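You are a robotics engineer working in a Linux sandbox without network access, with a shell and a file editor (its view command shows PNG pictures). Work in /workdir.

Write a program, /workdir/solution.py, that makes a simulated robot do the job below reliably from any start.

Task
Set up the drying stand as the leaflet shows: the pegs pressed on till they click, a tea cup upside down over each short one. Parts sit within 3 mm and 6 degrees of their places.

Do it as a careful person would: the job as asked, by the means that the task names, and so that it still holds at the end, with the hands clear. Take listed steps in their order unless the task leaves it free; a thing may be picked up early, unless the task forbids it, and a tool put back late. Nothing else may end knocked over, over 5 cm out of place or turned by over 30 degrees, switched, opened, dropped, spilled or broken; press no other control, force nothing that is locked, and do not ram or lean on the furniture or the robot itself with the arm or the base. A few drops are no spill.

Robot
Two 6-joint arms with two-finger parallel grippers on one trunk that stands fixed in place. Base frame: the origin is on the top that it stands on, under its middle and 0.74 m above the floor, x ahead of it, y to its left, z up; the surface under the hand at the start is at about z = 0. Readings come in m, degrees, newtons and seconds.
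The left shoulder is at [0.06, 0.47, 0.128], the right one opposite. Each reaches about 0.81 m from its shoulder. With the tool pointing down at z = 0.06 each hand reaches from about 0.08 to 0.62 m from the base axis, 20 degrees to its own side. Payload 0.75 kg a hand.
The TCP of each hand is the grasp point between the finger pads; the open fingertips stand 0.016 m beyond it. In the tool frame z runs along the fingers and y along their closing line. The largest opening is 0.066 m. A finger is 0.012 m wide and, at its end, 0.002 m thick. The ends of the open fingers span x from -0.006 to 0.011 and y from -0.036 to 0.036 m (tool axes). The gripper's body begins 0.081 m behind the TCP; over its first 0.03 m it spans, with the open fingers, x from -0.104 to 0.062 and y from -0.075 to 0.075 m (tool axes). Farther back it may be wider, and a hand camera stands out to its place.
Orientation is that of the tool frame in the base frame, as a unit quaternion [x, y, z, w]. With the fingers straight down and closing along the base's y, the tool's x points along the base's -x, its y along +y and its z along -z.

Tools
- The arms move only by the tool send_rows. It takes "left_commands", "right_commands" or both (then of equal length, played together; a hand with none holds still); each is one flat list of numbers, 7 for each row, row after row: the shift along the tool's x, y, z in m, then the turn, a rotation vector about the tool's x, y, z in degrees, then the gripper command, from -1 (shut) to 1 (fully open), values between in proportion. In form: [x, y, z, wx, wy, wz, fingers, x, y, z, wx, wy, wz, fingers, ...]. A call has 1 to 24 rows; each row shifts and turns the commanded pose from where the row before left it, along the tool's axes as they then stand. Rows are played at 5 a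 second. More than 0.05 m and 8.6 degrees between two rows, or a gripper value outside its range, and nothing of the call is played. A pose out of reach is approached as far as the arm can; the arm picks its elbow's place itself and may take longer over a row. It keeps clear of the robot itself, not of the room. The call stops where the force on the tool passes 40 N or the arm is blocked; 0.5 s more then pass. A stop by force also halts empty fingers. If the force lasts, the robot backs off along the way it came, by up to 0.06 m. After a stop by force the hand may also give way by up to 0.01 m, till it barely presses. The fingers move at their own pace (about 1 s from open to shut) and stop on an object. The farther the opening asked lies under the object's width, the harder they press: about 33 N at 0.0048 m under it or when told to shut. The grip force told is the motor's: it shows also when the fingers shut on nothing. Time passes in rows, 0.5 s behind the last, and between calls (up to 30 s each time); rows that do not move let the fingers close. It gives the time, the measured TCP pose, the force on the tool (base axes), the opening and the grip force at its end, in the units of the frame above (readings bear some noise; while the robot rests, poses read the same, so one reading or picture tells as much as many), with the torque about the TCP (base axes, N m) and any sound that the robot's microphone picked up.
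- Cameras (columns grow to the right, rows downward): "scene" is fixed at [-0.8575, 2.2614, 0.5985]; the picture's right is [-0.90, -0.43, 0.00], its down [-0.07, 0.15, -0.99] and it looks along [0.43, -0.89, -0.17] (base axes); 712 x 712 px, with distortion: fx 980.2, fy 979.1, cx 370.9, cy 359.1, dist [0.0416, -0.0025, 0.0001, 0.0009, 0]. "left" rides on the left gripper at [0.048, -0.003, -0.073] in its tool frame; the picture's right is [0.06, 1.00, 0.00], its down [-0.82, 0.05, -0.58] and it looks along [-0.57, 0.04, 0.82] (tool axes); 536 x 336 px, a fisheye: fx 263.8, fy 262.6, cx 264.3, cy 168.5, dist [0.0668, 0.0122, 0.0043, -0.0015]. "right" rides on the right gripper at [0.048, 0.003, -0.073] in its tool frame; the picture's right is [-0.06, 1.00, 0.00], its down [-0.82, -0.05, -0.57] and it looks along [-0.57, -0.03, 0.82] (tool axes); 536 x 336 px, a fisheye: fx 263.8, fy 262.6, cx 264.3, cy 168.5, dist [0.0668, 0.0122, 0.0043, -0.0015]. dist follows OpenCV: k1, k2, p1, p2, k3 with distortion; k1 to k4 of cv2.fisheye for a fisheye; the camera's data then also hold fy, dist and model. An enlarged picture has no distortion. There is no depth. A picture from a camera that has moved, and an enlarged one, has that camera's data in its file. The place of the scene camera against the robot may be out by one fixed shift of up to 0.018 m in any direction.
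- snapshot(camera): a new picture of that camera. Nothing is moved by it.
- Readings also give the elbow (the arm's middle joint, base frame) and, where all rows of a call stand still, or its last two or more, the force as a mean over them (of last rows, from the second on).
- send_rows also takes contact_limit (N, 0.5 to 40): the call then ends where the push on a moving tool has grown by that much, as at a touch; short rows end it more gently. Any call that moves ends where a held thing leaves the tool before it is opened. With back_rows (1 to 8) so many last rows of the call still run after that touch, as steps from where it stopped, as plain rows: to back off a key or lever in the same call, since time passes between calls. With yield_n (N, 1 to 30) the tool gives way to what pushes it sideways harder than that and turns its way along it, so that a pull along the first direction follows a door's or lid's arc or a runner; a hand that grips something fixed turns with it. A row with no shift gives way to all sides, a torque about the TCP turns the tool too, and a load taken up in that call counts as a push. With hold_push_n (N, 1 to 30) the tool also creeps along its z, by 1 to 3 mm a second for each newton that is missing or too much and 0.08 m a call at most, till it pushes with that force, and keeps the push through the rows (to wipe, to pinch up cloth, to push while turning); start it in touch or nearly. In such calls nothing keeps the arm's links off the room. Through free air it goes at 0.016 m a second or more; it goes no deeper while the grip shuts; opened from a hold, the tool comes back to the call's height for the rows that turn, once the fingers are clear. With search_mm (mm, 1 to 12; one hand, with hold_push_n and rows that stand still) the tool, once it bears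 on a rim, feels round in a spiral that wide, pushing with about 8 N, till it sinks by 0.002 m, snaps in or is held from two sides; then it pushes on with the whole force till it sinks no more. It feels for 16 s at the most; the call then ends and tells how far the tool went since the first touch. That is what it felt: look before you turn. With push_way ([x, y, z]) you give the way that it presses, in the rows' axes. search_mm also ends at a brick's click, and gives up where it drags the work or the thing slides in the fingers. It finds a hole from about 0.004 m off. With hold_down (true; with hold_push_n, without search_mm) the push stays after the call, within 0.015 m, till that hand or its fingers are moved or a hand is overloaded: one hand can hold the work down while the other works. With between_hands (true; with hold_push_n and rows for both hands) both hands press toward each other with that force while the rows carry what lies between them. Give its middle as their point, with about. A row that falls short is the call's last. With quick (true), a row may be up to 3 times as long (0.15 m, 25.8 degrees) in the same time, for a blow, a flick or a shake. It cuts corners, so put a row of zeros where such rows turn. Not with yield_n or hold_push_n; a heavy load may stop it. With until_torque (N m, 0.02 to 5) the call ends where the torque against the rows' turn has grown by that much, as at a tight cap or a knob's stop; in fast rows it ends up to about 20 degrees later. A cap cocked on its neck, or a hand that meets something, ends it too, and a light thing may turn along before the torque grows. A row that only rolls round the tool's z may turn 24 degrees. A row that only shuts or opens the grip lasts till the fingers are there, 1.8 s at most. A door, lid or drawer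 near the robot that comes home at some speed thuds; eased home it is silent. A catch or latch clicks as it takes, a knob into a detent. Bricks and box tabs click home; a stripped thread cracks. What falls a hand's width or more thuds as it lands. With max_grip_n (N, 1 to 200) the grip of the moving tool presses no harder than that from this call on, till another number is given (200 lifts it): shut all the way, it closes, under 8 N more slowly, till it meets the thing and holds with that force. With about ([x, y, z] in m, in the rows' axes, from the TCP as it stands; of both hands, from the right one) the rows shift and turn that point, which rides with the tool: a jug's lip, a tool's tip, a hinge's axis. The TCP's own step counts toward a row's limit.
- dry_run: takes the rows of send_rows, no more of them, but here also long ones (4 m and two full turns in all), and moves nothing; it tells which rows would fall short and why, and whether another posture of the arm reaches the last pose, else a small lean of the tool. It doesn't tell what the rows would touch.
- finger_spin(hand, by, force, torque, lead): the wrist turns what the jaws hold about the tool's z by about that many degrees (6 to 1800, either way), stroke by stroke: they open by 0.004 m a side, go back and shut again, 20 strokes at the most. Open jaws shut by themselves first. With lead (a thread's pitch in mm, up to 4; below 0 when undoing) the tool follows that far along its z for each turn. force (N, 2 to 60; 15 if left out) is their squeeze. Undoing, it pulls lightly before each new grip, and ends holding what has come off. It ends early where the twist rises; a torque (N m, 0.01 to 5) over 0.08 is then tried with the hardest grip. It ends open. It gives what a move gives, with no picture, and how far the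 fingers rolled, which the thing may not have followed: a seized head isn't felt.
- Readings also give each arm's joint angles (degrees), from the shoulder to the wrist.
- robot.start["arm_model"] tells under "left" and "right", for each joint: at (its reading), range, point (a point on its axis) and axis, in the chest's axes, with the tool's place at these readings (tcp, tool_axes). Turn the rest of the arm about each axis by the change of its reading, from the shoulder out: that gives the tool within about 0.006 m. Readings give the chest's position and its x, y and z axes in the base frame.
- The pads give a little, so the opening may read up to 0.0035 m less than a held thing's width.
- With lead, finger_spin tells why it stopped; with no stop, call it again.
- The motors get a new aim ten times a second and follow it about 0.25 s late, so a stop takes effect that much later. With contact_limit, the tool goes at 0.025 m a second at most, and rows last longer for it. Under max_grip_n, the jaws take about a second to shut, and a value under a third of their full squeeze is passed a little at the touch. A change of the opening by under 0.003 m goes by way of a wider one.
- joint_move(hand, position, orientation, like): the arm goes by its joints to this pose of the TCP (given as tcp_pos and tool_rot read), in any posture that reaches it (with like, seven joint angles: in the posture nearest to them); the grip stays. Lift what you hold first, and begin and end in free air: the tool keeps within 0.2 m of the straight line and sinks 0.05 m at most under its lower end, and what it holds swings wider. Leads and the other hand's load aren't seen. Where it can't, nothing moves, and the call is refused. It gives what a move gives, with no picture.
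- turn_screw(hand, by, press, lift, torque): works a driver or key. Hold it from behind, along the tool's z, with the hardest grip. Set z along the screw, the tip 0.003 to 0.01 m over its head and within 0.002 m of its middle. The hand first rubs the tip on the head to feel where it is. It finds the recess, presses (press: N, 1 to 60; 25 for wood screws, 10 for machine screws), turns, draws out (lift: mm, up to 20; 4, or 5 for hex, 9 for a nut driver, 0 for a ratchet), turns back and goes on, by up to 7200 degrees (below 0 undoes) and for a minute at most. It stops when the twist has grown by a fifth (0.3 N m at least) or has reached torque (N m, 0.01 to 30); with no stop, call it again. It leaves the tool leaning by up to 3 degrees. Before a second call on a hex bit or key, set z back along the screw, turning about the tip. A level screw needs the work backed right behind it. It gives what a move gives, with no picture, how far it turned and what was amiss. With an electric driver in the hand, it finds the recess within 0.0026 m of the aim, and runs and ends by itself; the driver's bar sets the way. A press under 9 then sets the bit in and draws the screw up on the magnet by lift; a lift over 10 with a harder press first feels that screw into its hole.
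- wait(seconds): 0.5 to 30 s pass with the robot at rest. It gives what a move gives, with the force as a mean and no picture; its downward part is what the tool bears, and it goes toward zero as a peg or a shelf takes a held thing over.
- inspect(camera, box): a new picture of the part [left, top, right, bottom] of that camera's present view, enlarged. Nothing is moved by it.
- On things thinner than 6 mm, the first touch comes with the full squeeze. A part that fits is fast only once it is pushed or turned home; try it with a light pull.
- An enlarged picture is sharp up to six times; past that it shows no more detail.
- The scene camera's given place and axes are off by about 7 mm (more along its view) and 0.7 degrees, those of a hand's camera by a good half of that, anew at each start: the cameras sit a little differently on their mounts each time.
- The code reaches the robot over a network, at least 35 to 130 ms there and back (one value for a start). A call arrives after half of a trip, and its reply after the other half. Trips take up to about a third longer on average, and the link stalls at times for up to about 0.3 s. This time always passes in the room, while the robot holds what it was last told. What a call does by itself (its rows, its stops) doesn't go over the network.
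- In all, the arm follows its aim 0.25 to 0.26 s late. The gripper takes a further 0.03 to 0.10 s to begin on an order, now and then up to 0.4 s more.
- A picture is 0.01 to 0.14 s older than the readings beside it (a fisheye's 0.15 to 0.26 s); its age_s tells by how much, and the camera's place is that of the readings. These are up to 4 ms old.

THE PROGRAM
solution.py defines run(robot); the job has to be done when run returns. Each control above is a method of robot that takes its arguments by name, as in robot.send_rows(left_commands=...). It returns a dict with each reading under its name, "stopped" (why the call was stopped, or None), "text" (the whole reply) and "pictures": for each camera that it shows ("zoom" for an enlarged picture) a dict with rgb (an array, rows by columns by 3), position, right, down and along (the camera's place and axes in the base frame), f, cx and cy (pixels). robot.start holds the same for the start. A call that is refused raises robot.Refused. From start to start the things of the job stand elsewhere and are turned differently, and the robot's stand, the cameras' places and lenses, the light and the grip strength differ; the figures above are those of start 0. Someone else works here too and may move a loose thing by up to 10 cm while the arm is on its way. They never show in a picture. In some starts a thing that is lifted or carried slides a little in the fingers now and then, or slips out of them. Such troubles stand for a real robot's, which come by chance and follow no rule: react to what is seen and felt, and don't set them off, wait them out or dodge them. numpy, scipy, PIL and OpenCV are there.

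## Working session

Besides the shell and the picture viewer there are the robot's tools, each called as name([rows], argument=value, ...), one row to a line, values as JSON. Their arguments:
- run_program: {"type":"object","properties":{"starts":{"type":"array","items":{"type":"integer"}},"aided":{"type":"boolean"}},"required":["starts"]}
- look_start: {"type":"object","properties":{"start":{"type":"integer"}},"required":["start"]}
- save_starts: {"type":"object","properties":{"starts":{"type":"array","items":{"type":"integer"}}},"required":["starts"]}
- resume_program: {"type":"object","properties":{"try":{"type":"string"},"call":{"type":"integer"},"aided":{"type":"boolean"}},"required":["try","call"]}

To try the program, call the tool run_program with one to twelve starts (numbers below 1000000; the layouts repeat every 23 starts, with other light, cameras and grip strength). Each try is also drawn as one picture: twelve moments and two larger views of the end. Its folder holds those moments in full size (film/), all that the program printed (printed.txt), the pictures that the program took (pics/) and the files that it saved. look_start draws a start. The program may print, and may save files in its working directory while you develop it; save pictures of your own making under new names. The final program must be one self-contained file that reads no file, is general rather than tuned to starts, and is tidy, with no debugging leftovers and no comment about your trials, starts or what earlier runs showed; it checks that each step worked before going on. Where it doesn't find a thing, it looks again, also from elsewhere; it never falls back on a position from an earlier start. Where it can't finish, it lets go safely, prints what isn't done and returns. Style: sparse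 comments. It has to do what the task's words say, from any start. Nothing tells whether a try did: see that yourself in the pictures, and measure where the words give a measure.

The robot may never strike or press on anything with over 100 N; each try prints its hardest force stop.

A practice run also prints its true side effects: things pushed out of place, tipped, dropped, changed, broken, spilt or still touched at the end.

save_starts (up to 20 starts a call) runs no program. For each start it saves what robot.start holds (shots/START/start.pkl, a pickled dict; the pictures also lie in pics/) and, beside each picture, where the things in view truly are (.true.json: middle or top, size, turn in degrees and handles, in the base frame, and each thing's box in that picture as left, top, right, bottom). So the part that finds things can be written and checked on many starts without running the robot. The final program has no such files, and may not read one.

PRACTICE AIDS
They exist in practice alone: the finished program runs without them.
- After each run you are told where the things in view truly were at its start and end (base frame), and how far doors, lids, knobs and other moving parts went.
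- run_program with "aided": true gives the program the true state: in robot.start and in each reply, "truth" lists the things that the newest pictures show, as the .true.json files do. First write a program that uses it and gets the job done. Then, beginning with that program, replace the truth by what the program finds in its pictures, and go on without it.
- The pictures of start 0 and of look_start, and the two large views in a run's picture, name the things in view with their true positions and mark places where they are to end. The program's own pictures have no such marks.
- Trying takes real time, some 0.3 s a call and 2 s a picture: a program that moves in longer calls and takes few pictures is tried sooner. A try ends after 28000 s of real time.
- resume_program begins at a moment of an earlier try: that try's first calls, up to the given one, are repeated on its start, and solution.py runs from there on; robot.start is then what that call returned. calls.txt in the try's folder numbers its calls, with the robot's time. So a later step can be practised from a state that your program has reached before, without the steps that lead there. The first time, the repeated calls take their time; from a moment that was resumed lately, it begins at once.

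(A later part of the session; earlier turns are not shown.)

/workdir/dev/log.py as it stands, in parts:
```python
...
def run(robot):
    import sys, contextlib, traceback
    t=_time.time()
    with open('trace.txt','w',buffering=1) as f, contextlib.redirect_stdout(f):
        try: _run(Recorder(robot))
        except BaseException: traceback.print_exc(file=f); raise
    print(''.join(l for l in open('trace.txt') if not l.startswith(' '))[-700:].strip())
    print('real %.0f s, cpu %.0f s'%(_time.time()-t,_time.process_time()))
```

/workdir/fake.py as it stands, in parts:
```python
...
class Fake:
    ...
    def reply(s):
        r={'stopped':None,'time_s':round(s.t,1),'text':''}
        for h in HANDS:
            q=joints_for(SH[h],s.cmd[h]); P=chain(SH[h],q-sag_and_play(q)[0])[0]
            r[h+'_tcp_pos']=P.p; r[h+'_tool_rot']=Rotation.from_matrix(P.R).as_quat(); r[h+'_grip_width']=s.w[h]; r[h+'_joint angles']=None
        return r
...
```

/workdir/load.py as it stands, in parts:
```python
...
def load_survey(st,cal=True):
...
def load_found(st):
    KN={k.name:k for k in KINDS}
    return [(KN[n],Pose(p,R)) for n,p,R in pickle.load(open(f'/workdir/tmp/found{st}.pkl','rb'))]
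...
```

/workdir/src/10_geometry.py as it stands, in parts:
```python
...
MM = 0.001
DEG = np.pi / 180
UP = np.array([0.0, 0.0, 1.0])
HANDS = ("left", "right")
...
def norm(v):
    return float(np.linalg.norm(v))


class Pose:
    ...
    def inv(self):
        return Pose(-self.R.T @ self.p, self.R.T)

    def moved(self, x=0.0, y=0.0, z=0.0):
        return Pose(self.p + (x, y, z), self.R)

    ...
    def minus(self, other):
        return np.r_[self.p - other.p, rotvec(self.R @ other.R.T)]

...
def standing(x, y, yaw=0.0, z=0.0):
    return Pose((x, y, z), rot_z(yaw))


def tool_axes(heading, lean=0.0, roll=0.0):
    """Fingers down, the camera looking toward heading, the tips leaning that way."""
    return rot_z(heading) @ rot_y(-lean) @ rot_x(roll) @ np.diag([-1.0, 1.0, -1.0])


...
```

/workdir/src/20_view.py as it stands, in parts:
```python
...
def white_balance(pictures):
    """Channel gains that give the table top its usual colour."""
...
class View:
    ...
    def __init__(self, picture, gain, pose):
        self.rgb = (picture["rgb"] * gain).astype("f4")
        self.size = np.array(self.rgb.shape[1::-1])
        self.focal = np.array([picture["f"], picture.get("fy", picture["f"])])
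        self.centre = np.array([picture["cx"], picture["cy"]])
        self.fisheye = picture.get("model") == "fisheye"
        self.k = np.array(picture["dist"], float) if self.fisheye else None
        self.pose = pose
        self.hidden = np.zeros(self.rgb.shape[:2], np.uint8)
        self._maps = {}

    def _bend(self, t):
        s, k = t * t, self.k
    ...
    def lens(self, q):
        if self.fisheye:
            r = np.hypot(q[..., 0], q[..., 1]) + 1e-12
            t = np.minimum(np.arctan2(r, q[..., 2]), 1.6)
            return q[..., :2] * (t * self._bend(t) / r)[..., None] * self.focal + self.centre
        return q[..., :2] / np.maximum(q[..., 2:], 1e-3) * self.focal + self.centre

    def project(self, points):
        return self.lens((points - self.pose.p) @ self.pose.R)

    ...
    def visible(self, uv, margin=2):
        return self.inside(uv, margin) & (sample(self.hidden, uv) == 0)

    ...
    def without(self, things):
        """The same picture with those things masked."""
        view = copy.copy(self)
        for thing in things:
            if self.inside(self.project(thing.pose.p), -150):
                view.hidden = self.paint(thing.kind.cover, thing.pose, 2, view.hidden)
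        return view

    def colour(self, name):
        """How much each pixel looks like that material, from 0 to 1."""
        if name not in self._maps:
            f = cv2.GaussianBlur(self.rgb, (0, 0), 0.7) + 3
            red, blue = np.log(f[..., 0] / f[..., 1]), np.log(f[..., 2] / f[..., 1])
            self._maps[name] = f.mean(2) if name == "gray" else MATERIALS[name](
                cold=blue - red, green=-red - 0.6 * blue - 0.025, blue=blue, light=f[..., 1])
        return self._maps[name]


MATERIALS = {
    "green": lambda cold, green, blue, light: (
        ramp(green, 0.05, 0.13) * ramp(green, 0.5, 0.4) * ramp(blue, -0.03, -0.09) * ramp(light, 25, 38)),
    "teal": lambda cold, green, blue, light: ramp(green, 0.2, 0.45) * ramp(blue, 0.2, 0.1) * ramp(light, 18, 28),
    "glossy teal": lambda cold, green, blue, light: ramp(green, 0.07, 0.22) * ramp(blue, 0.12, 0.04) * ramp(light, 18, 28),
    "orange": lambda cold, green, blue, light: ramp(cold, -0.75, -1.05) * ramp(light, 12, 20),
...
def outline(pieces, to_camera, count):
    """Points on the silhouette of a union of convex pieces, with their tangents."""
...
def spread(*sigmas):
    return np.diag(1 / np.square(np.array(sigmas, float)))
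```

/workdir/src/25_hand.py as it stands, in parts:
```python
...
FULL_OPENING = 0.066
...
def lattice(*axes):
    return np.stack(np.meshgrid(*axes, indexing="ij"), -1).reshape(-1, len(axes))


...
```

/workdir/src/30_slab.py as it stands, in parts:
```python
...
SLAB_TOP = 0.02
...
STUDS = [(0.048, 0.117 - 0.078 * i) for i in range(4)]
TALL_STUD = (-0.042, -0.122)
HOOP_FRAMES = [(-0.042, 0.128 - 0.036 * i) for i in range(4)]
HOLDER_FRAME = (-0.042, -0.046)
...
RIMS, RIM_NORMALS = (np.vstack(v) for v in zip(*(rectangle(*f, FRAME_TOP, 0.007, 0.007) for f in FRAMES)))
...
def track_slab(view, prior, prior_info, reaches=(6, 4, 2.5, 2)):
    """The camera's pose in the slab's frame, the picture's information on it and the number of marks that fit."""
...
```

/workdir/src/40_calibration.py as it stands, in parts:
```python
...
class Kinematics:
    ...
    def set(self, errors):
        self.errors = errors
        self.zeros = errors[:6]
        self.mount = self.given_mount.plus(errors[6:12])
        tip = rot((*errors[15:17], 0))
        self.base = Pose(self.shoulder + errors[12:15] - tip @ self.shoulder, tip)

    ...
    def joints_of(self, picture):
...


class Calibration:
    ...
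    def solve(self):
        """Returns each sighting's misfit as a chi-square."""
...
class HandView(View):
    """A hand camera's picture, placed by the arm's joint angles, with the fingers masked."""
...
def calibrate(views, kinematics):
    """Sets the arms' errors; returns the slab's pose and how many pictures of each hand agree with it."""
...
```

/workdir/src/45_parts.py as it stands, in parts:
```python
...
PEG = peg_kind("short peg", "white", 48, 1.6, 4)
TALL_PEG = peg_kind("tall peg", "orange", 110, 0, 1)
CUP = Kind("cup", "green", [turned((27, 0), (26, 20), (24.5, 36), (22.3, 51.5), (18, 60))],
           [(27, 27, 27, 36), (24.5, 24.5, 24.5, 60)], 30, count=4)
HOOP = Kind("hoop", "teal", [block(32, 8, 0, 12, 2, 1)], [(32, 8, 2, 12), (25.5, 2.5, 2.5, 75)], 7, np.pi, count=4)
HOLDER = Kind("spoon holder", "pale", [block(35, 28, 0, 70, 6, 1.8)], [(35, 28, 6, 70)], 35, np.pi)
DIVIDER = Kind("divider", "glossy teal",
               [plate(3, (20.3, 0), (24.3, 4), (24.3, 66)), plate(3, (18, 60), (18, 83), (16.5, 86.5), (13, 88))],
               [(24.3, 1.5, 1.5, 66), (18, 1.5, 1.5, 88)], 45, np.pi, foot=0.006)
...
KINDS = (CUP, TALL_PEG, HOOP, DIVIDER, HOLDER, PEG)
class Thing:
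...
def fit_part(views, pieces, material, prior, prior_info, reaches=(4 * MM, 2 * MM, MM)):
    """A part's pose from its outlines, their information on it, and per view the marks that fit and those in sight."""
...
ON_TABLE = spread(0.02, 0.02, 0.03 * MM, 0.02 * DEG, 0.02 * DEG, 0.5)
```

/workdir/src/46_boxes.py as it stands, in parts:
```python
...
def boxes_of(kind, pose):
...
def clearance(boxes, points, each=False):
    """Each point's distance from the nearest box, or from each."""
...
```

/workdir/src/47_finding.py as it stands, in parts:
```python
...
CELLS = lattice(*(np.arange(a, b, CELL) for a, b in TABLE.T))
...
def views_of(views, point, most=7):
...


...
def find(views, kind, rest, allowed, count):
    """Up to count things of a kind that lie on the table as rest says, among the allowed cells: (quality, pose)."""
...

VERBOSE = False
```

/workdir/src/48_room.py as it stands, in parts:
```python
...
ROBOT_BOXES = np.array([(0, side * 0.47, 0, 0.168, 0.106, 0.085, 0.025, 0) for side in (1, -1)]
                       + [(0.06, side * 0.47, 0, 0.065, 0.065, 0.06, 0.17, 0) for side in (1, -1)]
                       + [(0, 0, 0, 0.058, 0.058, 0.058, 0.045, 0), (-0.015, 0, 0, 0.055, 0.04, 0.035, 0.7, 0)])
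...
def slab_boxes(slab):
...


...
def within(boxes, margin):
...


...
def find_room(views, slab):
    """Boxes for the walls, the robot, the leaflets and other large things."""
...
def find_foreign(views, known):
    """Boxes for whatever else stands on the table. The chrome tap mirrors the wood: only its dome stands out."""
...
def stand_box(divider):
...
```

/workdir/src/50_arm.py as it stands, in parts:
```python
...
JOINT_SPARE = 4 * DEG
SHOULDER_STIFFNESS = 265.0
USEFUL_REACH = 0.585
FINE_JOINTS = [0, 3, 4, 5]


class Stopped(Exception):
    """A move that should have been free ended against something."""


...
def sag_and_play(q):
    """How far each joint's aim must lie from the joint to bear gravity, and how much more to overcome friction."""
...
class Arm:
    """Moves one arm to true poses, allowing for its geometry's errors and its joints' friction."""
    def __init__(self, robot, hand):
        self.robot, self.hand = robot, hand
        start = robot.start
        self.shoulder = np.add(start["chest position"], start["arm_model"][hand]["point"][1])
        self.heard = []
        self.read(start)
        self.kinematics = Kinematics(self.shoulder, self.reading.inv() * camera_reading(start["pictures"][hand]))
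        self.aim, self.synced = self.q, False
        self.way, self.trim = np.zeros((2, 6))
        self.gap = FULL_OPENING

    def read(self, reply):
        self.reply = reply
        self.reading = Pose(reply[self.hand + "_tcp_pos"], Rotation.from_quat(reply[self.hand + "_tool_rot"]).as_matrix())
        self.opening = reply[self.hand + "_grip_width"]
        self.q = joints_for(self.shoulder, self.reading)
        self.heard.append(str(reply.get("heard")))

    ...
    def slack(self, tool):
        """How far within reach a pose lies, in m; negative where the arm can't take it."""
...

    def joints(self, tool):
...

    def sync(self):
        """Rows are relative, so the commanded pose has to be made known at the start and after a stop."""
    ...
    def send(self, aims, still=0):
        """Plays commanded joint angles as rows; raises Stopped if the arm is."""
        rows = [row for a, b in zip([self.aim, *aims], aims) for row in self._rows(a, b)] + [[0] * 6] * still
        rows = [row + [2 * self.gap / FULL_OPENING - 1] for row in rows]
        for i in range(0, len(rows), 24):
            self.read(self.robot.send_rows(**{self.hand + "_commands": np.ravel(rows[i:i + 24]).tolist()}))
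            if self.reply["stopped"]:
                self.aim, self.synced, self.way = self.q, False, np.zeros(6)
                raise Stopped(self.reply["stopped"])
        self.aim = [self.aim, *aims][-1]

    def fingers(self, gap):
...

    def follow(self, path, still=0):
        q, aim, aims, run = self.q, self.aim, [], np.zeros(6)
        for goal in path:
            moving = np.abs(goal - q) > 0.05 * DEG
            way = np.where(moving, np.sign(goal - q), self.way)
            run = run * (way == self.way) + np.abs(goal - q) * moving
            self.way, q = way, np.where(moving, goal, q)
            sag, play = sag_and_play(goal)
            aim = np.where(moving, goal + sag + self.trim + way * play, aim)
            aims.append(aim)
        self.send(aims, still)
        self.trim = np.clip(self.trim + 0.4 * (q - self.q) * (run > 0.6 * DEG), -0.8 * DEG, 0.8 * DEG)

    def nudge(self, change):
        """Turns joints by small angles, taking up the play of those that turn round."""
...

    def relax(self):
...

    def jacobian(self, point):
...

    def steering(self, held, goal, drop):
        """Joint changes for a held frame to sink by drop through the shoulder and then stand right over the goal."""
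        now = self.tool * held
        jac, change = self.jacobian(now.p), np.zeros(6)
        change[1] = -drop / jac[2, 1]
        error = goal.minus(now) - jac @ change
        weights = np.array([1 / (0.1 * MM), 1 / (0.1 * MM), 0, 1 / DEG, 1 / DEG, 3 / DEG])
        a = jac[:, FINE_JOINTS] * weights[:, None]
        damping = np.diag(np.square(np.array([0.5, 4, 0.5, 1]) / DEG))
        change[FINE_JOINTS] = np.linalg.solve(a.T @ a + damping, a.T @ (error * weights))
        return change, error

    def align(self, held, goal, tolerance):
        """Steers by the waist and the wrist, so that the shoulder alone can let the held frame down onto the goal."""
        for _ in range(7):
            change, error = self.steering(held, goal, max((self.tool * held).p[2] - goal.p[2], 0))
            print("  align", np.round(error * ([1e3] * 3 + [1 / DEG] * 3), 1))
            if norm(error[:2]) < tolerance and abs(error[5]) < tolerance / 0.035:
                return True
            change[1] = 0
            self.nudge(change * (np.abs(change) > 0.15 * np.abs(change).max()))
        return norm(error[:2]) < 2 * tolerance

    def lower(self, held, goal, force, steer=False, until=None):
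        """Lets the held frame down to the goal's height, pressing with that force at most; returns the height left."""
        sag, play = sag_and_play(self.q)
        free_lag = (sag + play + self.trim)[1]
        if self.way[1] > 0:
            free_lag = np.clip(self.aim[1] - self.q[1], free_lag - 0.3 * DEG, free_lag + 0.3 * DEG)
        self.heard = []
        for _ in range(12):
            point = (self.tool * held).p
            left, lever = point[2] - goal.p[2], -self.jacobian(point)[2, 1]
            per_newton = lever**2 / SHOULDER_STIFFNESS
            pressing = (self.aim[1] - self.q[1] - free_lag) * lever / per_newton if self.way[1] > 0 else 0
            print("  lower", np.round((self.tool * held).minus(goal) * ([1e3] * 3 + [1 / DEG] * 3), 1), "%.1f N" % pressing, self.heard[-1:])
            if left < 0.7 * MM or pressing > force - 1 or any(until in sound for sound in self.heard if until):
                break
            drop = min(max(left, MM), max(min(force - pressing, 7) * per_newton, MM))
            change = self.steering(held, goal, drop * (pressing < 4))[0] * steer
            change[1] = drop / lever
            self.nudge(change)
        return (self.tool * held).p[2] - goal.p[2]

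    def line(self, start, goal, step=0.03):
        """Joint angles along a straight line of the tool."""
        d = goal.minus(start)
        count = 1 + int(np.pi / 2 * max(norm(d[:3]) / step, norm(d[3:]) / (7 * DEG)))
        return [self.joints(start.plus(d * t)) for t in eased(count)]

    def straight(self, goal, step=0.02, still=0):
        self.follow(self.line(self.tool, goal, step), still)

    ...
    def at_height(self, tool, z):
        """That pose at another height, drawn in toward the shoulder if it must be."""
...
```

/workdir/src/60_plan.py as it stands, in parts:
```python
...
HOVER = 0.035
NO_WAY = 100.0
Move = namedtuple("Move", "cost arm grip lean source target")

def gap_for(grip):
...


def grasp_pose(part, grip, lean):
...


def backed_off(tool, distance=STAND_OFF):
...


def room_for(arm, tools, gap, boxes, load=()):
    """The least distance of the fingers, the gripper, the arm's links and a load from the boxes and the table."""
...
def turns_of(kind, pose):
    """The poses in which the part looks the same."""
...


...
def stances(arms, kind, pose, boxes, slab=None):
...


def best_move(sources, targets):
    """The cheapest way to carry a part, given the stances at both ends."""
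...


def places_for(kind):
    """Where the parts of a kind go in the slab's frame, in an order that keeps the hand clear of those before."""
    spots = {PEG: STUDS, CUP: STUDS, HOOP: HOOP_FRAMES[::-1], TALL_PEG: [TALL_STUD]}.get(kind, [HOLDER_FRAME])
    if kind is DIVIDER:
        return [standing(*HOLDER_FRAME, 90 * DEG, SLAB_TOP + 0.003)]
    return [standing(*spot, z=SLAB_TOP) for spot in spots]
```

View /workdir/tmp/a.png

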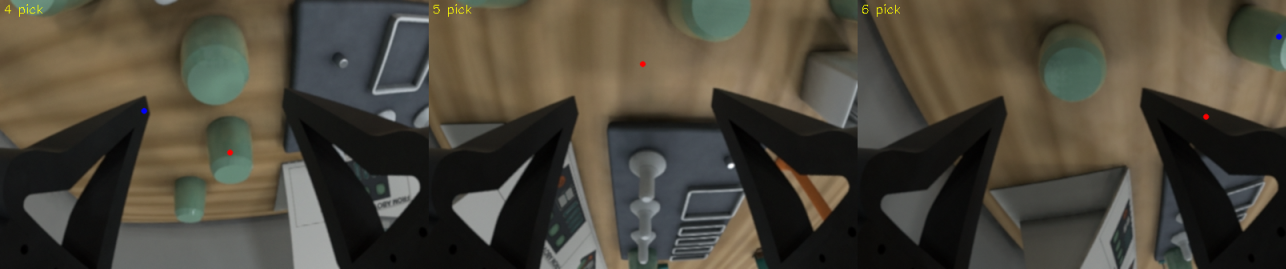

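```bash
cd /workdir && python - <<'E'
import re
p='src/20_view.py'; s=open(p).read()
s=s.replace("""        self._maps = {}

""","""        self.unmasked = self

""")
s=s.replace('''    def colour(self, name):
        """How much each pixel looks like that material, from 0 to 1."""
        if name not in self._maps:
            f = cv2.GaussianBlur(self.rgb, (0, 0), 0.7) + 3
            red, blue = np.log(f[..., 0] / f[..., 1]), np.log(f[..., 2] / f[..., 1])
            self._maps[name] = f.mean(2) if name == "gray" else MATERIALS[name](
                cold=blue - red, green=-red - 0.6 * blue - 0.025, blue=blue, light=f[..., 1])
        return self._maps[name]

''','''    def colour(self, name):
        return colour_map(self.unmasked, name)


@lru_cache(maxsize=28)
def colour_map(view, name):
    """How much each pixel looks like that material, from 0 to 1."""
    r, g, b = cv2.split(cv2.GaussianBlur(view.rgb, (0, 0), 0.7) + 3)
    if name == "gray":
        return (r + g + b) / 3
    red, blue = np.log(r / g), np.log(b / g)
    return MATERIALS[name](cold=blue - red, green=-red - 0.6 * blue - 0.025, blue=blue, light=g)

''')
open(p,'w').write(s)

p='src/47_finding.py'; s=open(p).read()
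s=re.sub(r'        print\("  ", kind.name.*\n','',s)
s=s.replace("VERBOSE = False\n\n\n","")
open(p,'w').write(s)

p='src/50_arm.py'; s=open(p).read()
a=s.index("    def steering("); b=s.index("    def line(")
s=s[:a]+'''    def align(self, held, goal, tolerance):
        """Steers by the waist and the wrist, so that the shoulder alone can let the held frame down onto the goal."""
        weights = np.array([1 / (0.1 * MM), 1 / (0.1 * MM), 0, 1 / DEG, 1 / DEG, 3 / DEG])
        damping = np.diag(np.square(np.array([0.5, 4, 0.5, 1]) / DEG))
        for _ in range(7):
            now = self.tool * held
            jac, change = self.jacobian(now.p), np.zeros(6)
            error = goal.minus(now) + jac[:, 1] * max(now.p[2] - goal.p[2], 0) / jac[2, 1]
            if norm(error[:2]) < tolerance and abs(error[5]) < tolerance / 0.035:
                return
            a = jac[:, FINE_JOINTS] * weights[:, None]
            change[FINE_JOINTS] = np.linalg.solve(a.T @ a + damping, a.T @ (error * weights))
            self.nudge(change * (np.abs(change) > 0.15 * np.abs(change).max()))

    def approach(self, held, goal, above):
        q = self.joints(goal * held.inv())
        q[1] -= above / norm(goal.p[:2] - self.shoulder[:2])
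        self.straight(self.kinematics.tool(q), 0.012)
        self.align(held, goal, 0.55 * MM)

    def lower(self, held, goal, entry=0.0, force=TOUCH, until=None):
        """Lets the held frame down by the shoulder, gently till it is past the entry's height, then with that force.

        The other joints keep it upright from the entry on and bear their share of the load. Returns the height left.
        """
        jac = self.jacobian((self.tool * held).p)
        sinking, bearing, lever = -np.linalg.inv(jac)[:, 2], -jac[2] / STIFFNESS, -jac[2, 1]
        lag, unloaded = (sum(sag_and_play(self.q)) + self.trim)[1], self.aim
        if self.way[1] > 0:
            lag += np.clip(self.aim[1] - self.q[1] - lag, -0.4 * DEG, 0.4 * DEG) / 2
        self.way[1], self.heard = 1, ""
        for _ in range(14):
            left = (self.tool * held).p[2] - goal.p[2]
            pressing = (self.aim[1] - self.q[1] - lag) / bearing[1]
            most = force if left < entry - ENTERED else TOUCH
            if left < 0.7 * MM or pressing > most or (until and until in self.heard):
                break
            drop = min(max(left - entry, 0) + min(most + 3 - pressing, 9) * bearing[1] * lever, left)
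            aim = unloaded + sinking * max(entry - left, 0) + bearing * max(pressing - 4, 0)
            aim[1] = self.aim[1] + max(drop, MM) / lever + max(-pressing - 3, 0) * bearing[1]
            self.send([self.aim + (aim - self.aim) * t for t in (0.4, 0.8, 1)])
        return (self.tool * held).p[2] - goal.p[2]

'''+s[b:]
s=s.replace("SHOULDER_STIFFNESS = 265.0\n","STIFFNESS = np.array([43, 265, 227, 78, 37, 10.4])\n")
s=s.replace("FINE_JOINTS = [0, 3, 4, 5]\n","FINE_JOINTS = [0, 3, 4, 5]\nTOUCH = 8.0\nENTERED = 0.0035\n")
s=s.replace('''class Stopped(Exception):
    """A move that should have been free ended against something."""''','''class Trouble(Exception):
    """Something is not as expected, and the table has to be looked over anew."""''')
s=s.replace("raises Stopped if the arm is.","raises Trouble if the arm is stopped.").replace('raise Stopped(self.reply["stopped"])','raise Trouble("the %s arm was stopped: %s" % (self.hand, self.reply["stopped"]))')
s=s.replace("        self.heard = []\n        self.read(start)","        self.heard = \"\"\n        self.read(start)")
s=s.replace('self.heard.append(str(reply.get("heard")))','self.heard += str(reply.get("heard") or "")')
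s=s.replace('''        """Plays commanded joint angles as rows; raises Trouble if the arm is stopped."""
''','''        """Plays commanded joint angles as rows; raises Trouble if the arm is stopped."""
''')
s=s.replace('''    def follow(self, path, still=0):
''','''    def follow(self, path, still=0):
        if not self.synced:
            self.sync()
''')
open(p,'w').write(s)
E
cat > src/55_table.py <<'E'
# ------------------------------------------------------ what is on the table

ANYTHING = np.array([(0.4, 0, 0, 1, 1, 0, 0.125, 0)])
SEATED = spread(0.003, 0.003, 0.1 * MM, 0.1 * DEG, 0.1 * DEG, 0.1)


def places_for(kind):
    """Where the parts of a kind go in the slab's frame, in an order that keeps the hand clear of those before."""
    spots = {PEG: STUDS, CUP: STUDS, HOOP: HOOP_FRAMES[::-1], TALL_PEG: [TALL_STUD]}.get(kind, [HOLDER_FRAME])
    if kind is DIVIDER:
        return [standing(*HOLDER_FRAME, 90 * DEG, SLAB_TOP + 0.003)]
    return [standing(*spot, z=SLAB_TOP) for spot in spots]


class Table:
    def __init__(self):
        self.slab = self.room = None
        self.things, self.foreign, self.stand = [], [], []

    def obstacles(self, but=None):
        if self.room is None:
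            return ROBOT_BOXES
        return np.vstack([self.room, slab_boxes(self.slab), *self.foreign, *self.stand,
                          *(boxes_of(t.kind, t.pose) for t in self.things if t is not but)])

    def loose(self, kind):
        return [t for t in self.things if t.kind is kind and t.place is None]

    def filled(self, kind):
        return {t.place: t for t in self.things if t.kind is kind and t.place is not None}

    def vacant(self, kind):
        """The places that are ready for a part of this kind."""
        ready = self.filled({CUP: PEG, DIVIDER: HOLDER}[kind]) if kind in (CUP, DIVIDER) else range(kind.count)
        return sorted(set(ready) - set(self.filled(kind)))

    def seat(self, kind, place):
        if kind is DIVIDER and self.filled(HOLDER):
            return self.filled(HOLDER)[0].pose * standing(0, 0, 90 * DEG, 0.003)
        return self.slab * places_for(kind)[place]

    def facing(self, view, thing):
        """The picture without the things that may hide this one."""
        far = norm(thing.pose.p[:2] - view.pose.p[:2])
        return view.without([t for t in self.things if norm(t.pose.p[:2] - view.pose.p[:2]) < far - 0.005])

    def refit(self, views, thing):
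        """A thing's pose in these pictures, the share of its outline that fits, and how much of that is in sight."""
        kind, views = thing.kind, [self.facing(view, thing) for view in views]
        if thing.place is None:
            pose, _, tally = fit_part(views, kind.pieces, kind.material, thing.pose, ON_TABLE)
        else:
            pose, _, tally = fit_part(views, kind.seated, kind.material, thing.pose, SEATED, (3 * MM, 2 * MM, MM))
        fitting, in_sight = tally.sum(0)
        return pose, fitting / max(in_sight, 1), in_sight

    def gone(self, view, thing):
        _, share, in_sight = self.refit([view], thing)
        return in_sight > 70 and share < 0.2

    def slab_moved(self, view, spot):
        """Whether the picture shows the slab elsewhere; None where too little of it is in sight."""
        view, camera = view.without(self.things), self.slab.inv() * view.pose
        in_sight = (view.visible(view.project(self.slab(RIMS)), 4) & (np.linalg.norm(RIMS - camera.p, axis=1) < 0.35)).sum()
        if in_sight < 30:
            return None
        tracked, _, marks = track_slab(view, camera, spread(0.005, 0.005, 0.3 * MM, 0.1 * DEG, 0.1 * DEG, DEG))
        shift = norm((view.pose * tracked.inv() * self.slab.inv())(spot) - spot)
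        return marks < 0.2 * in_sight or (marks > 40 and shift > 3 * MM)

    def locate_slab(self, views, kinematics):
        if self.slab is not None:
            votes = [self.slab_moved(view, self.slab.p) for view in views]
            if votes.count(True) <= votes.count(False):
                return
        before = {hand: k.errors for hand, k in kinematics.items()}
        slab, agreeing = calibrate(views, kinematics)
        if min(agreeing.values()) < 3:
            for hand, errors in before.items():
                kinematics[hand].set(errors)
            raise Trouble("the slab was not seen well enough")
        for thing in self.things:
            if thing.place is not None:
                thing.pose = slab * self.slab.inv() * thing.pose
        self.slab = slab

    def confirm(self, views, thing):
        """Brings a thing's pose up to date; False where it isn't there any more."""
        if thing.kind in (PEG, TALL_PEG) and thing.place is not None:
            return True
        pose, share, in_sight = self.refit(views_of(views, thing.pose(thing.kind.core)), thing)
        if in_sight < 60:
            return True
        if share < (0.4 if thing.place is None else 0.2):
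            return False
        thing.pose = pose
        if thing.kind is CUP and thing.place is not None and norm(pose.p - self.seat(CUP, thing.place).p) > 2.3 * MM:
            thing.place = None
        return True

    def search(self, views):
        """Finds the parts that aren't accounted for."""
        for kind in KINDS:
            missing = kind.count - sum(t.kind is kind for t in self.things)
            if missing:
                taken = [*self.room, slab_boxes(self.slab)[0], *(box for t in self.things for box in boxes_of(t.kind, t.pose))]
                allowed = ~within(taken, 0.005) & (CELLS[:, 1] < 0.42) & (CELLS[:, 0] > 0)
                for _, pose in find(views, kind, Pose(UP * kind.foot), allowed, missing):
                    self.things.append(Thing(kind, standing(*pose.p[:2], pose.yaw, kind.foot)))
                    if kind is DIVIDER:
                        self.stand = [stand_box(pose)]

    def update(self, views, kinematics):
        self.locate_slab(views, kinematics)
        if self.room is None:
            self.room = find_room(views, self.slab)
        self.things = [t for t in self.things if self.confirm(views, t)]
        self.search(views)
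        self.foreign = []
        self.foreign = find_foreign([view.without(self.things) for view in views], self.obstacles())


E
python - <<'E'
p='/workdir/src/60_plan.py'; s=open(p).read()
a=s.index("def places_for(")
s=s[:a]+'''def free_spots(boxes, count=6):
    """Spots on the table, within easy reach, with room all round."""
    spots = lattice(np.arange(0.16, 0.5, 0.02), np.arange(-0.5, 0.3, 0.02), [0.005])
    room, found = np.minimum(clearance(boxes, spots), 0.1) - 0.05 * np.linalg.norm(spots - (0.25, -0.05, 0), axis=1), []
    while len(found) < count and room.max() > 0.035:
        found.append(spots[room.argmax(), :2])
        room[np.linalg.norm(spots[:, :2] - found[-1], axis=1) < 0.1] = 0
    return found


def best_relay(arms, thing, sources, targets, boxes):
    """The cheapest move to a free spot on the table, counting the way on from there."""
    best = Move(NO_WAY, *[None] * 5)
    for spot in free_spots(boxes):
        for yaw in np.arange(0, thing.kind.period or 1e-6, 45 * DEG):
            there = stances(arms, thing.kind, standing(*spot, yaw), boxes)
            move = best_move(sources, there)
            cost = move.cost + (best_move(there, targets).cost if targets else 0)
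            if cost < best.cost:
                best = move._replace(cost=cost)
    return best


def plan(arms, table, kind):
    """The next part of a kind to take, how, and its place; no place where it is only to be set down elsewhere."""
    loose, places = table.loose(kind), table.vacant(kind)
    count = min(len(loose), len(places))
    sources = [stances(arms, kind, t.pose, table.obstacles(t)) for t in loose]
    on_slab = next((t for t in loose if norm(t.pose.p - table.seat(kind, places[0]).p) < 0.03), None)
    boxes = table.obstacles(loose[0] if len(loose) == 1 else on_slab)
    targets = [stances(arms, kind, table.seat(kind, place), boxes, table.slab) for place in places[:count]]
    moves = [[best_move(s, t) for t in targets] for s in sources]
    first = min(permutations(range(len(loose)), count),
                key=lambda order: sum(moves[i][j].cost * (1 if j else 1.5) for j, i in enumerate(order)))[0]
    if on_slab:
        first = loose.index(on_slab)
    thing, move = loose[first], moves[first][0]
    if move.cost > AWKWARD and kind is not DIVIDER:
        relay = best_relay(arms, thing, sources[first], targets[0], table.obstacles(thing))
        if relay.cost + AWKWARD / 2 < min(move.cost, NO_WAY):
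            return thing, relay, None
    if move.cost < NO_WAY:
        return thing, move, places[0]
    others = [t for t in table.things if t.place is None and t is not thing and t.kind is not DIVIDER]
    for other in sorted(others, key=lambda t: norm(t.pose.p - thing.pose.p))[:2]:
        relay = best_relay(arms, other, stances(arms, other.kind, other.pose, table.obstacles(other)), None, table.obstacles())
        if relay.cost < NO_WAY and norm(other.pose.p - thing.pose.p) < 0.15:
            return other, relay, None
    raise Trouble("there is no way to take the " + kind.name)


'''
s=s.replace("NO_WAY = 100.0\n","AWKWARD, NO_WAY = 7.0, 100.0\n")
open(p,'w').write(s)
E
cat > src/65_errand.py <<'E'
# ------------------------------------------------------------ moving one part

# How far above its seat a part is clear of what receives it, and where it has to be in line with it.
CLEAR = {PEG: 0.012, TALL_PEG: 0.012, CUP: 0.048, HOOP: 0.008, HOLDER: 0.008, DIVIDER: 0.067}
ENTRY = {**CLEAR, CUP: 0.0, DIVIDER: 0.063}
LOOK_OVER = 0.028
PRESS = 28.0
# How far a held part may be from where it was gripped, in the tool's axes, and how far to search for its outline.
FIRM = ((0.5 * MM, 0.2 * MM, 0.15 * MM, 0.3 * DEG, 0.5 * DEG, 0.5 * DEG), (2.5 * MM, 1.2 * MM))
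SLID = ((3 * MM, 0.4 * MM, 3 * MM, DEG, 6 * DEG, 3 * DEG), (7 * MM, 4 * MM, 2 * MM, 1.2 * MM))


class Errand:
    def __init__(self, job, thing, move):
        self.job, self.table, self.thing, self.move = job, job.table, thing, move
        self.arm, self.grip, self.kind = move.arm, move.grip, thing.kind
        self.held = None

    @property
    def holding(self):
        width = self.grip.width
        return self.held is not None and max(width - 0.004, 0.0008) < self.arm.opening < width + 0.002

    def check_grip(self):
        if not self.holding:
            raise Trouble("the %s is not between the fingers" % self.kind.name)

    def pick(self):
        arm, thing, lean = self.arm, self.thing, self.move.lean
        arm.gap = gap_for(self.grip)
        self.job.travel(arm, backed_off(grasp_pose(self.move.source, self.grip, lean)))
        view = self.job.look(arm)
        thing.pose = self.move.source
        part, share, _ = self.table.refit([view], thing)
        if share < 0.45 or norm(part.p - thing.pose.p) > 0.005:
            raise Trouble("the %s is no longer where it was" % self.kind.name)
        near = [t for t in self.table.things if t.place is None and t is not thing and norm(t.pose.p - part.p) < 0.18]
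        if not self.job.just_surveyed and any(self.table.gone(view, t) for t in near):
            raise Trouble("a part near the %s has been moved" % self.kind.name)
        self.job.just_surveyed = False
        thing.pose = part if self.kind.period else Pose(part.p, thing.pose.R)
        self.close_on(thing.pose)
        arm.straight(arm.tool.moved(z=0.03))

    def close_on(self, part):
        arm, tool = self.arm, grasp_pose(part, self.grip, self.move.lean)
        arm.straight(tool.moved(z=MM))
        arm.align(Pose(), tool, 1.3 * MM)
        if arm.tool.p[2] > tool.p[2] + 2.5 * MM and arm.lower(Pose(), tool.moved(z=MM)) > 4 * MM:
            raise Trouble("the fingers met something at the " + self.kind.name)
        arm.fingers(0)
        held = arm.tool.inv() * part
        self.held = held.moved(y=-held(UP * self.grip.height)[1])
        self.check_grip()

    def measure(self):
        """Sees how the part sits in the hand, and returns the picture."""
        self.check_grip()
        view, middle = self.job.look(self.arm), Pose(UP * self.grip.height)
        axes, prior = np.kron(np.eye(2), view.tool.R), view.tool * self.held * middle
        pieces = [piece - middle.p for piece in self.kind.pieces]
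        (firm, _, firm_tally), (slid, _, slid_tally) = (
            fit_part([view], pieces, self.kind.material, prior, axes @ spread(*sigmas) @ axes.T, reaches)
            for sigmas, reaches in (FIRM, SLID))
        pose, tally = (slid, slid_tally) if slid_tally[0, 0] > 1.15 * firm_tally[0, 0] + 3 else (firm, firm_tally)
        if tally[0, 0] < 0.4 * tally[0, 1]:
            raise Trouble("the %s has shifted in the hand" % self.kind.name)
        self.thing.pose = pose * middle.inv()
        self.held = view.tool.inv() * self.thing.pose
        return view

    def hover(self, target, height):
        """Holds the part over the target; returns the picture from there and the target, turned to suit a round part."""
        self.job.travel(self.arm, target.moved(z=height) * self.held.inv(), self.thing, self.held)
        view = self.measure()
        if not self.kind.period:
            target = standing(*target.p[:2], self.thing.pose.yaw, target.p[2])
        tool = target * self.held.inv()
        if self.arm.slack(tool) < -0.01 or room_for(self.arm, [tool], gap_for(self.grip), self.table.obstacles(self.thing)) < -0.002:
            raise Trouble("the %s sits badly in the hand" % self.kind.name)
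        return view, target

    def enter(self, seat):
        """Lets the part down into its seat; False where it stays on the rim."""
        arm, held, entry = self.arm, self.held, ENTRY[self.kind]
        arm.approach(held, seat.moved(z=max(entry - MM, 0)), 0.0065)
        self.check_grip()
        if self.kind in (PEG, TALL_PEG):
            arm.lower(held, seat.moved(z=-0.004), entry + 0.004, PRESS, "snap")
            return "snap" in arm.heard
        if self.kind is DIVIDER:
            if arm.lower(held, seat.moved(z=entry - 0.008), 0.008) > 0.0035:
                return False
            arm.straight(seat.moved(z=0.006) * held.inv(), 0.01)
            return arm.lower(held, seat) < 0.0035
        return arm.lower(held, seat.moved(z=0.3 * MM), entry) < 0.0035

    def put(self, place):
        arm, thing, kind = self.arm, self.thing, self.kind
        seat = min(turns_of(kind, self.table.seat(kind, place)), key=lambda p: norm(p.minus(self.move.target)))
        for _ in range(4):
            view, seat = self.hover(seat, CLEAR[kind] + LOOK_OVER)
            if self.table.slab_moved(view, seat.p):
                raise Trouble("the slab has been moved")
            if self.enter(seat):
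                break
            arm.straight(seat.moved(z=CLEAR[kind] + 0.012) * self.held.inv())
        else:
            raise Trouble("the %s doesn't go into its place" % kind.name)
        thing.pose, thing.place = seat, place
        pose, share, in_sight = self.let_go()
        if kind not in (PEG, TALL_PEG):
            if in_sight > 40 and share < 0.2:
                raise Trouble("the %s didn't stay in its place" % kind.name)
            thing.pose = pose
        if kind is CUP and norm(pose.p - seat.p) > 1.8 * MM:
            thing.place = None

    def set_down(self, target):
        target = self.hover(target, LOOK_OVER)[1]
        self.arm.approach(self.held, target, 0.0065)
        self.arm.lower(self.held, target)
        self.thing.pose = target
        self.thing.pose, share, _ = self.let_go()
        if share < 0.45:
            raise Trouble("the %s didn't stay where it was set down" % self.kind.name)

    def let_go(self):
        arm = self.arm
        arm.relax()
        arm.fingers(gap_for(self.grip))
        self.held = None
        arm.straight(backed_off(arm.tool), still=2)
        return self.table.refit([self.job.look(arm)], self.thing)

    def give_up(self):
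        """Takes a part that is still in the hand back to where it was, and clears the hand."""
        arm = self.arm
        if self.holding and self.thing.place is None:
            tool = self.move.source * self.held.inv()
            self.job.travel(arm, tool.moved(z=LOOK_OVER), self.thing, self.held)
            arm.straight(tool.moved(z=0.01), 0.012)
            arm.lower(self.held, self.move.source, 0.01)
            arm.relax()
            self.thing.pose = self.move.source
        if not arm.synced:
            arm.sync()
        arm.fingers(gap_for(self.grip))
        self.held = None
        arm.straight(arm.at_height(backed_off(arm.tool, 0.04), arm.tool.p[2] + 0.04))


E
cat > src/70_job.py <<'E'
# -------------------------------------------------------------------- the job

# Where the hands look from: x, y, z, heading, lean, roll.
LOOKS = {
    "right": [(0.34, -0.42, 0.16, 80, 30, 0), (0.46, -0.35, 0.27, 60, 30, -15), (0.37, -0.2, 0.19, 140, -20, 15),
              (0.4, -0.18, 0.18, 160, 30, 0), (0.33, -0.01, 0.26, 90, 30, 0), (0.23, 0.01, 0.16, 10, 30, 15),
              (0.25, -0.13, 0.17, -20, 30, 15), (0.29, -0.07, 0.19, -50, -20, -15), (0.24, -0.12, 0.19, -70, -20, 0),
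              (0.3, -0.32, 0.26, -60, 30, 0), (0.41, -0.28, 0.24, -90, -10, 0), (0.28, -0.46, 0.3, -100, -20, 0),
              (0.31, -0.55, 0.28, 0, -20, 0), (0.46, -0.51, 0.28, 90, -20, 0)],
    "left": [(0.31, 0.24, 0.26, 30, -10, 0), (0.27, 0.11, 0.26, 30, -20, 0), (0.22, 0.09, 0.23, 0, 30, 0),
             (0.19, 0.01, 0.23, -10, -10, -15), (0.38, 0.12, 0.24, -70, 30, 15), (0.41, 0.08, 0.25, -80, 30, -15),
             (0.37, 0.11, 0.24, -160, 30, 15), (0.33, 0.09, 0.22, 170, -20, -15), (0.21, 0.38, 0.28, -110, -20, 0),
             (0.49, 0.42, 0.25, -90, 0, 0)]}
LOOKS_AT_SLAB = 9
PARK = {"left": Pose((0.3, 0.45, 0.28), tool_axes(0)), "right": Pose((0.3, -0.48, 0.26), tool_axes(0))}
ORDER = (PEG, CUP, HOOP, HOLDER, DIVIDER, TALL_PEG)
SPARE_TRIES = 4


class Job:
    def __init__(self, robot):
        self.robot = robot
        self.arms = [Arm(robot, hand) for hand in HANDS]
        self.table, self.gains = Table(), {}
        self.just_surveyed = False

    def travel(self, arm, goal, carried=None, held=None):
        """Goes over everything on the table to a pose; an empty hand also over whatever may have been moved."""
        if not arm.synced:
            arm.sync()
        start, boxes = arm.tool, self.table.obstacles(carried)
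        load = [held(carried.kind.points)] if carried else []
        gap = round(max(arm.opening, arm.gap) + 0.002, 3)

        def room(path, *more):
            return room_for(arm, [arm.kinematics.tool(q) for q in path], gap, np.vstack([boxes, *more]), load)
        wanted = min(0.015, room([arm.q, arm.joints(goal)]) - 0.002)
        best = (-np.inf, None)
        for z in max(start.p[2], goal.p[2]) + np.arange(0, 0.26, 0.02):
            up, down = arm.at_height(start, z), arm.at_height(goal, z)
            rise = arm.line(start, up) if z > start.p[2] + 0.003 else []
            sink = arm.line(down, goal) if z > goal.p[2] + 0.001 else []
            swing = arm.swing(up, down)
            over = room(swing) - wanted if len(swing) <= 6 else room(swing[1:-1], *([] if carried else ANYTHING)) - 0.02
            score = min(over, room(rise[::2] + sink[::2]) - wanted)
            if score > best[0] + 0.001:
                best = (score, rise + swing + sink)
            if score >= 0:
                break
        arm.follow(best[1], still=2)

    def use(self, arm):
        """Parks the other arms."""
        for other in self.arms:
            if other is not arm and norm(other.tool.p - PARK[other.hand].p) > 0.03:
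                self.travel(other, PARK[other.hand])

    def view(self, arm, picture, opening):
        return HandView(picture, self.gains[arm.hand], arm.hand, arm.kinematics, arm.kinematics.joints_of(picture), opening)

    def look(self, arm):
        return self.view(arm, self.robot.snapshot(camera=arm.hand)["pictures"][arm.hand], arm.opening)

    def look_round(self, arm, looks):
        self.use(arm)
        arm.gap, pictures = FULL_OPENING, []
        for x, y, z, *angles in looks:
            tool = Pose((x, y, z), tool_axes(*np.multiply(angles, DEG)))
            if room_for(arm, [tool], FULL_OPENING, self.table.obstacles()) < 0.025:
                tool = arm.at_height(tool, z + 0.025)
            self.travel(arm, tool)
            pictures.append(self.robot.snapshot(camera=arm.hand)["pictures"][arm.hand])
        if arm.hand not in self.gains:
            self.gains[arm.hand] = white_balance(pictures)
        return [self.view(arm, picture, FULL_OPENING) for picture in pictures]

    def survey(self):
        """Looks the whole table over."""
        views = [view for arm in self.arms[::-1] for view in self.look_round(arm, LOOKS[arm.hand])]
        self.use(None)
        self.table.update(views, {arm.hand: arm.kinematics for arm in self.arms})
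        self.just_surveyed = True

    def inspect(self):
        """Looks the stand over once more."""
        views = self.look_round(self.arms[1], LOOKS["right"][:LOOKS_AT_SLAB])
        for thing in self.table.things:
            if thing.place is not None and not self.table.confirm(views, thing):
                raise Trouble("a %s is out of its place" % thing.kind.name)

    def advance(self, kind):
        if not self.table.loose(kind):
            raise Trouble("a %s has not been found" % kind.name)
        thing, move, place = plan(self.arms, self.table, kind)
        self.use(move.arm)
        errand = Errand(self, thing, move)
        try:
            errand.pick()
            if place is None:
                errand.set_down(move.target)
            else:
                errand.put(place)
        except Trouble:
            errand.give_up()
            raise

    def work(self):
        tries = {kind: 2 * kind.count + SPARE_TRIES for kind in ORDER}
        surveyed = inspected = False
        for _ in range(sum(tries.values()) + SPARE_TRIES):
            try:
                if not surveyed:
                    self.survey()
                surveyed = True
                kind = next((k for k in ORDER if self.table.vacant(k) and tries[k]), None)
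                if kind:
                    tries[kind], inspected = tries[kind] - 1, False
                    self.advance(kind)
                elif inspected:
                    return
                else:
                    inspected = True
                    self.inspect()
            except Trouble as trouble:
                print("Looking again:", trouble)
                surveyed = False


def run(robot):
    job = Job(robot)
    job.work()
    job.use(None)
    undone = ["%d x %s" % (kind.count - len(job.table.filled(kind)), kind.name)
              for kind in ORDER if len(job.table.filled(kind)) < kind.count]
    print("Not in place: " + ", ".join(undone) if undone else "The drying stand is set up.")
E
cat > dev/trace.py <<'E'


import pickle as _pk
def show(d): return np.round(np.asarray(d)*([1e3]*3+[1/DEG]*3),1)
def _wrap(owner,name,before=None,after=None):
    f=getattr(owner,name) if owner else globals()[name]
    def g(*a,**k):
        if before: before(*a,**k)
        r=f(*a,**k)
        if after: after(r,*a,**k)
        return r
    if owner: setattr(owner,name,g)
    else: globals()[name]=g
_G={'goal':None,'tag':'','job':None,'n':0}
def _goal(tag):
    def b(arm,held,goal,*a,**k): _G['goal']=(held,goal); _G['tag']=tag; _step(arm)
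    return b
def _nogoal(*a,**k): _G['goal']=None
def _step(arm):
    if _G['goal']:
        held,goal=_G['goal']; jac=arm.jacobian((arm.tool*held).p); lag=(sum(sag_and_play(arm.q))+arm.trim)[1]
        print('  ',_G['tag'],show((arm.tool*held).minus(goal)),'%.1f N'%((arm.aim[1]-arm.q[1]-lag)/(-jac[2,1]/STIFFNESS[1])),arm.reply.get('heard') or '')
def _sent(r,arm,*a,**k):
    _step(arm)
    if arm.reply.get('heard') and not _G['goal']: print(' HEARD',arm.reply['heard'],arm.reply['time_s'])
_wrap(Arm,'align',_goal('align'),_nogoal); _wrap(Arm,'lower',_goal('lower'),_nogoal); _wrap(Arm,'send',None,_sent)
_wrap(Arm,'sync',_nogoal)
_wrap(Arm,'fingers',None,lambda r,arm,gap: print(' fingers %.3f -> %.4f'%(gap,arm.opening)))
_wrap(Job,'travel',None,lambda r,job,arm,goal,*a: print('  travel',arm.hand,show(arm.tool.minus(goal)),arm.reply['time_s']))
def _fit(r,views,pieces,material,prior,info,*a):
    if len(views)==1:
        v=views[0]
        with open('rec.pkl','ab') as f: _pk.dump((material,pieces,(prior.p,prior.R),(r[0].p,r[0].R),r[2],v.hand,v.q,v.opening),f)
        if info is not ON_TABLE and info is not SEATED:
            ax=np.kron(np.eye(2),v.tool.R); print(' inhand',show(ax.T@r[0].minus(prior)),r[2][0],v.opening)
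_wrap(None,'fit_part',None,_fit)
_wrap(Table,'refit',None,lambda r,tb,views,t: print(' refit',t.kind.name,t.place,len(views),show(r[0].minus(t.pose)),'%.2f %d'%r[1:]))
_wrap(None,'plan',None,lambda r,*a: print(' PLAN',r[0].kind.name,r[1].arm.hand,'cost %.1f lean %.0f turn %.0f'%(r[1].cost,r[1].lean/DEG,r[1].grip.turn/DEG),np.round(r[0].pose.p,3),'tilt %.0f'%(r[0].pose.tilt/DEG),'->',r[2],np.round(r[1].target.p,3),r[1].arm.reply['time_s']))
_wrap(Errand,'enter',None,lambda r,e,seat: print(' entered' if r else 'MISSED '+e.kind.name,show((e.arm.tool*e.held).minus(seat)),e.arm.heard))
def _tracked(r,view,camera,*a):
    if _G.get('sm'): print(' slab marks',r[2],'of',(view.visible(view.lens(camera.inv()(RIMS)),4)&(np.linalg.norm(RIMS-camera.p,axis=1)<0.35)).sum(),show(r[0].minus(camera)))
_wrap(None,'track_slab',None,_tracked)
_wrap(Table,'slab_moved',lambda *a:_G.update(sm=1),lambda *a:_G.update(sm=0))
_wrap(Job,'__init__',lambda job,r:_G.update(job=job))
def _state(*a):
    job=_G['job']; tb=job.table
    if tb.slab is None: return
    s=dict(gains=job.gains,slab=(tb.slab.p,tb.slab.R),room=tb.room,foreign=tb.foreign,stand=tb.stand,things=[(t.kind.name,t.pose.p,t.pose.R,t.place) for t in tb.things],time=max(a.reply['time_s'] for a in job.arms),**{a.hand:a.kinematics.errors for a in job.arms})
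    _pk.dump(s,open('state.pkl','wb'))
    with open('states.pkl','ab') as f: _pk.dump(s,f)
_wrap(Table,'update',_state,lambda r,tb,*a:(_state(),print(' SURVEY',[(t.kind.name[:5],t.place,*np.round(t.pose.p[:2],3).tolist()) for t in tb.things])))
_wrap(Job,'inspect',_state)
_wrap(Errand,'give_up',lambda e:(_nogoal(),_state(),print(' GIVE UP',e.arm.reply['time_s'],np.round(e.arm.tool.p,3),e.arm.opening,e.arm.reply['text'][:300].replace('\n',' '))))
E
python - <<'E'
p='/workdir/dev/log.py'; s=open(p).read()
s=s.replace("print('real %.0f s, cpu %.0f s'%(_time.time()-t,_time.process_time()))","import resource; print('real %.0f s, cpu %.0f s, %d MB'%(_time.time()-t,_time.process_time(),resource.getrusage(0).ru_maxrss/1000))")
open(p,'w').write(s)
E
cat > t32.py <<'E'
exec(open('load.py').read())
cv2.setNumThreads(1)
import resource
for st in map(int,sys.argv[1:]):
    arms,K,views,gains,slab,L=load_survey(st,False); del L; t=time.process_time()
    tb=Table(); tb.update(views,K); t1=time.process_time()
    old=load_found(st); d=[min([norm(p.p-t.pose.p) for t in tb.things if t.kind is k]+[1]) for k,p in old]
    print(st,len(tb.things),'%.1f mm'%(1e3*max(d)),len(tb.foreign),'%.0fs'%(t1-t),resource.getrusage(0).ru_maxrss//1000,'MB',flush=True)
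    pickle.dump(dict(gains=gains,slab=(tb.slab.p,tb.slab.R),room=tb.room,foreign=tb.foreign,stand=tb.stand,things=[(t.kind.name,t.pose.p,t.pose.R,t.place) for t in tb.things],**{h:K[h].errors for h in HANDS}),open(f'tmp/state{st}.pkl','wb'))
E
export OMP_NUM_THREADS=1 OPENBLAS_NUM_THREADS=1; (python t32.py $(seq 0 11) > tmp/o1 2>&1 & python t32.py $(seq 12 22) > tmp/o2 2>&1; wait); cat tmp/o1 tmp/o2; cat fake.py
```

```text
0 15 1.8 mm 8 24s 195 MB
1 15 1.9 mm 8 29s 253 MB
2 15 2.5 mm 8 32s 311 MB
3 15 2.3 mm 10 27s 366 MB
4 15 2.5 mm 10 31s 422 MB
5 15 2.4 mm 10 22s 479 MB
6 15 1.8 mm 8 22s 534 MB
7 15 1.6 mm 9 34s 547 MB
8 15 1.7 mm 10 35s 547 MB
9 15 1.8 mm 8 30s 547 MB
10 15 1.9 mm 10 33s 547 MB
11 15 1.7 mm 9 32s 547 MB
12 15 1.9 mm 6 25s 196 MB
13 15 1.8 mm 8 30s 252 MB
14 15 2.0 mm 8 33s 314 MB
15 15 2.0 mm 7 26s 363 MB
16 15 2.2 mm 12 30s 421 MB
17 15 1.5 mm 8 24s 478 MB
18 15 2.2 mm 9 24s 534 MB
19 15 2.4 mm 7 36s 551 MB
20 15 1.9 mm 10 34s 551 MB
21 15 1.7 mm 7 29s 551 MB
22 15 1.8 mm 10 36s 551 MB
"""Dry run with a fake robot: checks rows' limits and travel scores without pictures."""
exec(open('load.py').read())
class Fake:
    class Refused(Exception): pass
    def __init__(s,start):
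        s.start=start; s.t=0; s.cmd={h:reading(start,h) for h in HANDS}; s.w={h:0.066 for h in HANDS}
    def reply(s):
        r={'stopped':None,'time_s':round(s.t,1),'text':''}
        for h in HANDS:
            q=joints_for(SH[h],s.cmd[h]); P=chain(SH[h],q-sag_and_play(q)[0])[0]
            r[h+'_tcp_pos']=P.p; r[h+'_tool_rot']=Rotation.from_matrix(P.R).as_quat(); r[h+'_grip_width']=s.w[h]; r[h+'_joint angles']=None
        return r
    def joint_move(s,hand,position,orientation,like): s.cmd[hand]=Pose(position,Rotation.from_quat(orientation).as_matrix()); return s.reply()
    def send_rows(s,**kw):
        (k,v),=kw.items(); h=k.split('_')[0]; v=np.reshape(v,(-1,7)); assert len(v)<=24
        for row in v:
            assert norm(row[:3])<=0.05 and norm(row[3:6])<=8.6 and abs(row[6])<=1
            s.cmd[h]=s.cmd[h]*Pose(row[:3],rot(row[3:6]*DEG)); s.w[h]=(row[6]+1)*0.033
        s.t+=0.2*len(v)+0.6; return s.reply()
def make_job(st):
    with open(survey_dir(st)+'/log.pkl','rb') as f: start=pickle.load(f)[2]
    job=Job(Fake(start)); c=pickle.load(open(f'/workdir/tmp/cal{st}.pkl','rb')); job.slab=Pose(*c['slab'])
    for a in job.arms: a.kinematics.set(c[a.hand])
    job.things=[Thing(k,p) for k,p in load_found(st)]; job.room=pickle.load(open(f'/workdir/tmp/room{st}.pkl','rb'))
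    return job
if __name__=='__main__':
  for st in map(int,sys.argv[1:]):
    job=make_job(st); print('START',st)
    for kind in ORDER:
        for _ in range(kind.count):
            thing,place,m=job.plan(kind); print(st,kind.name,m.arm.hand,round(m.cost,1))
            if m.cost<NO_WAY:
                job.use(m.arm); a=m.arm; a.gap=gap_for(m.grip); g=grasp_pose(m.source,m.grip,m.lean); job.travel(a,backed_off(g)); a.straight(g); held=g.inv()*m.source; a.fingers(m.grip.width)
                a.straight(g.moved(z=0.03)); job.travel(a,(m.target*held.inv()).moved(z=CLEAR[kind]+0.028),thing,held); a.straight(m.target*held.inv()); a.fingers(gap_for(m.grip)); a.straight(backed_off(a.tool))
            thing.place=place; thing.pose=job.slab*place
```

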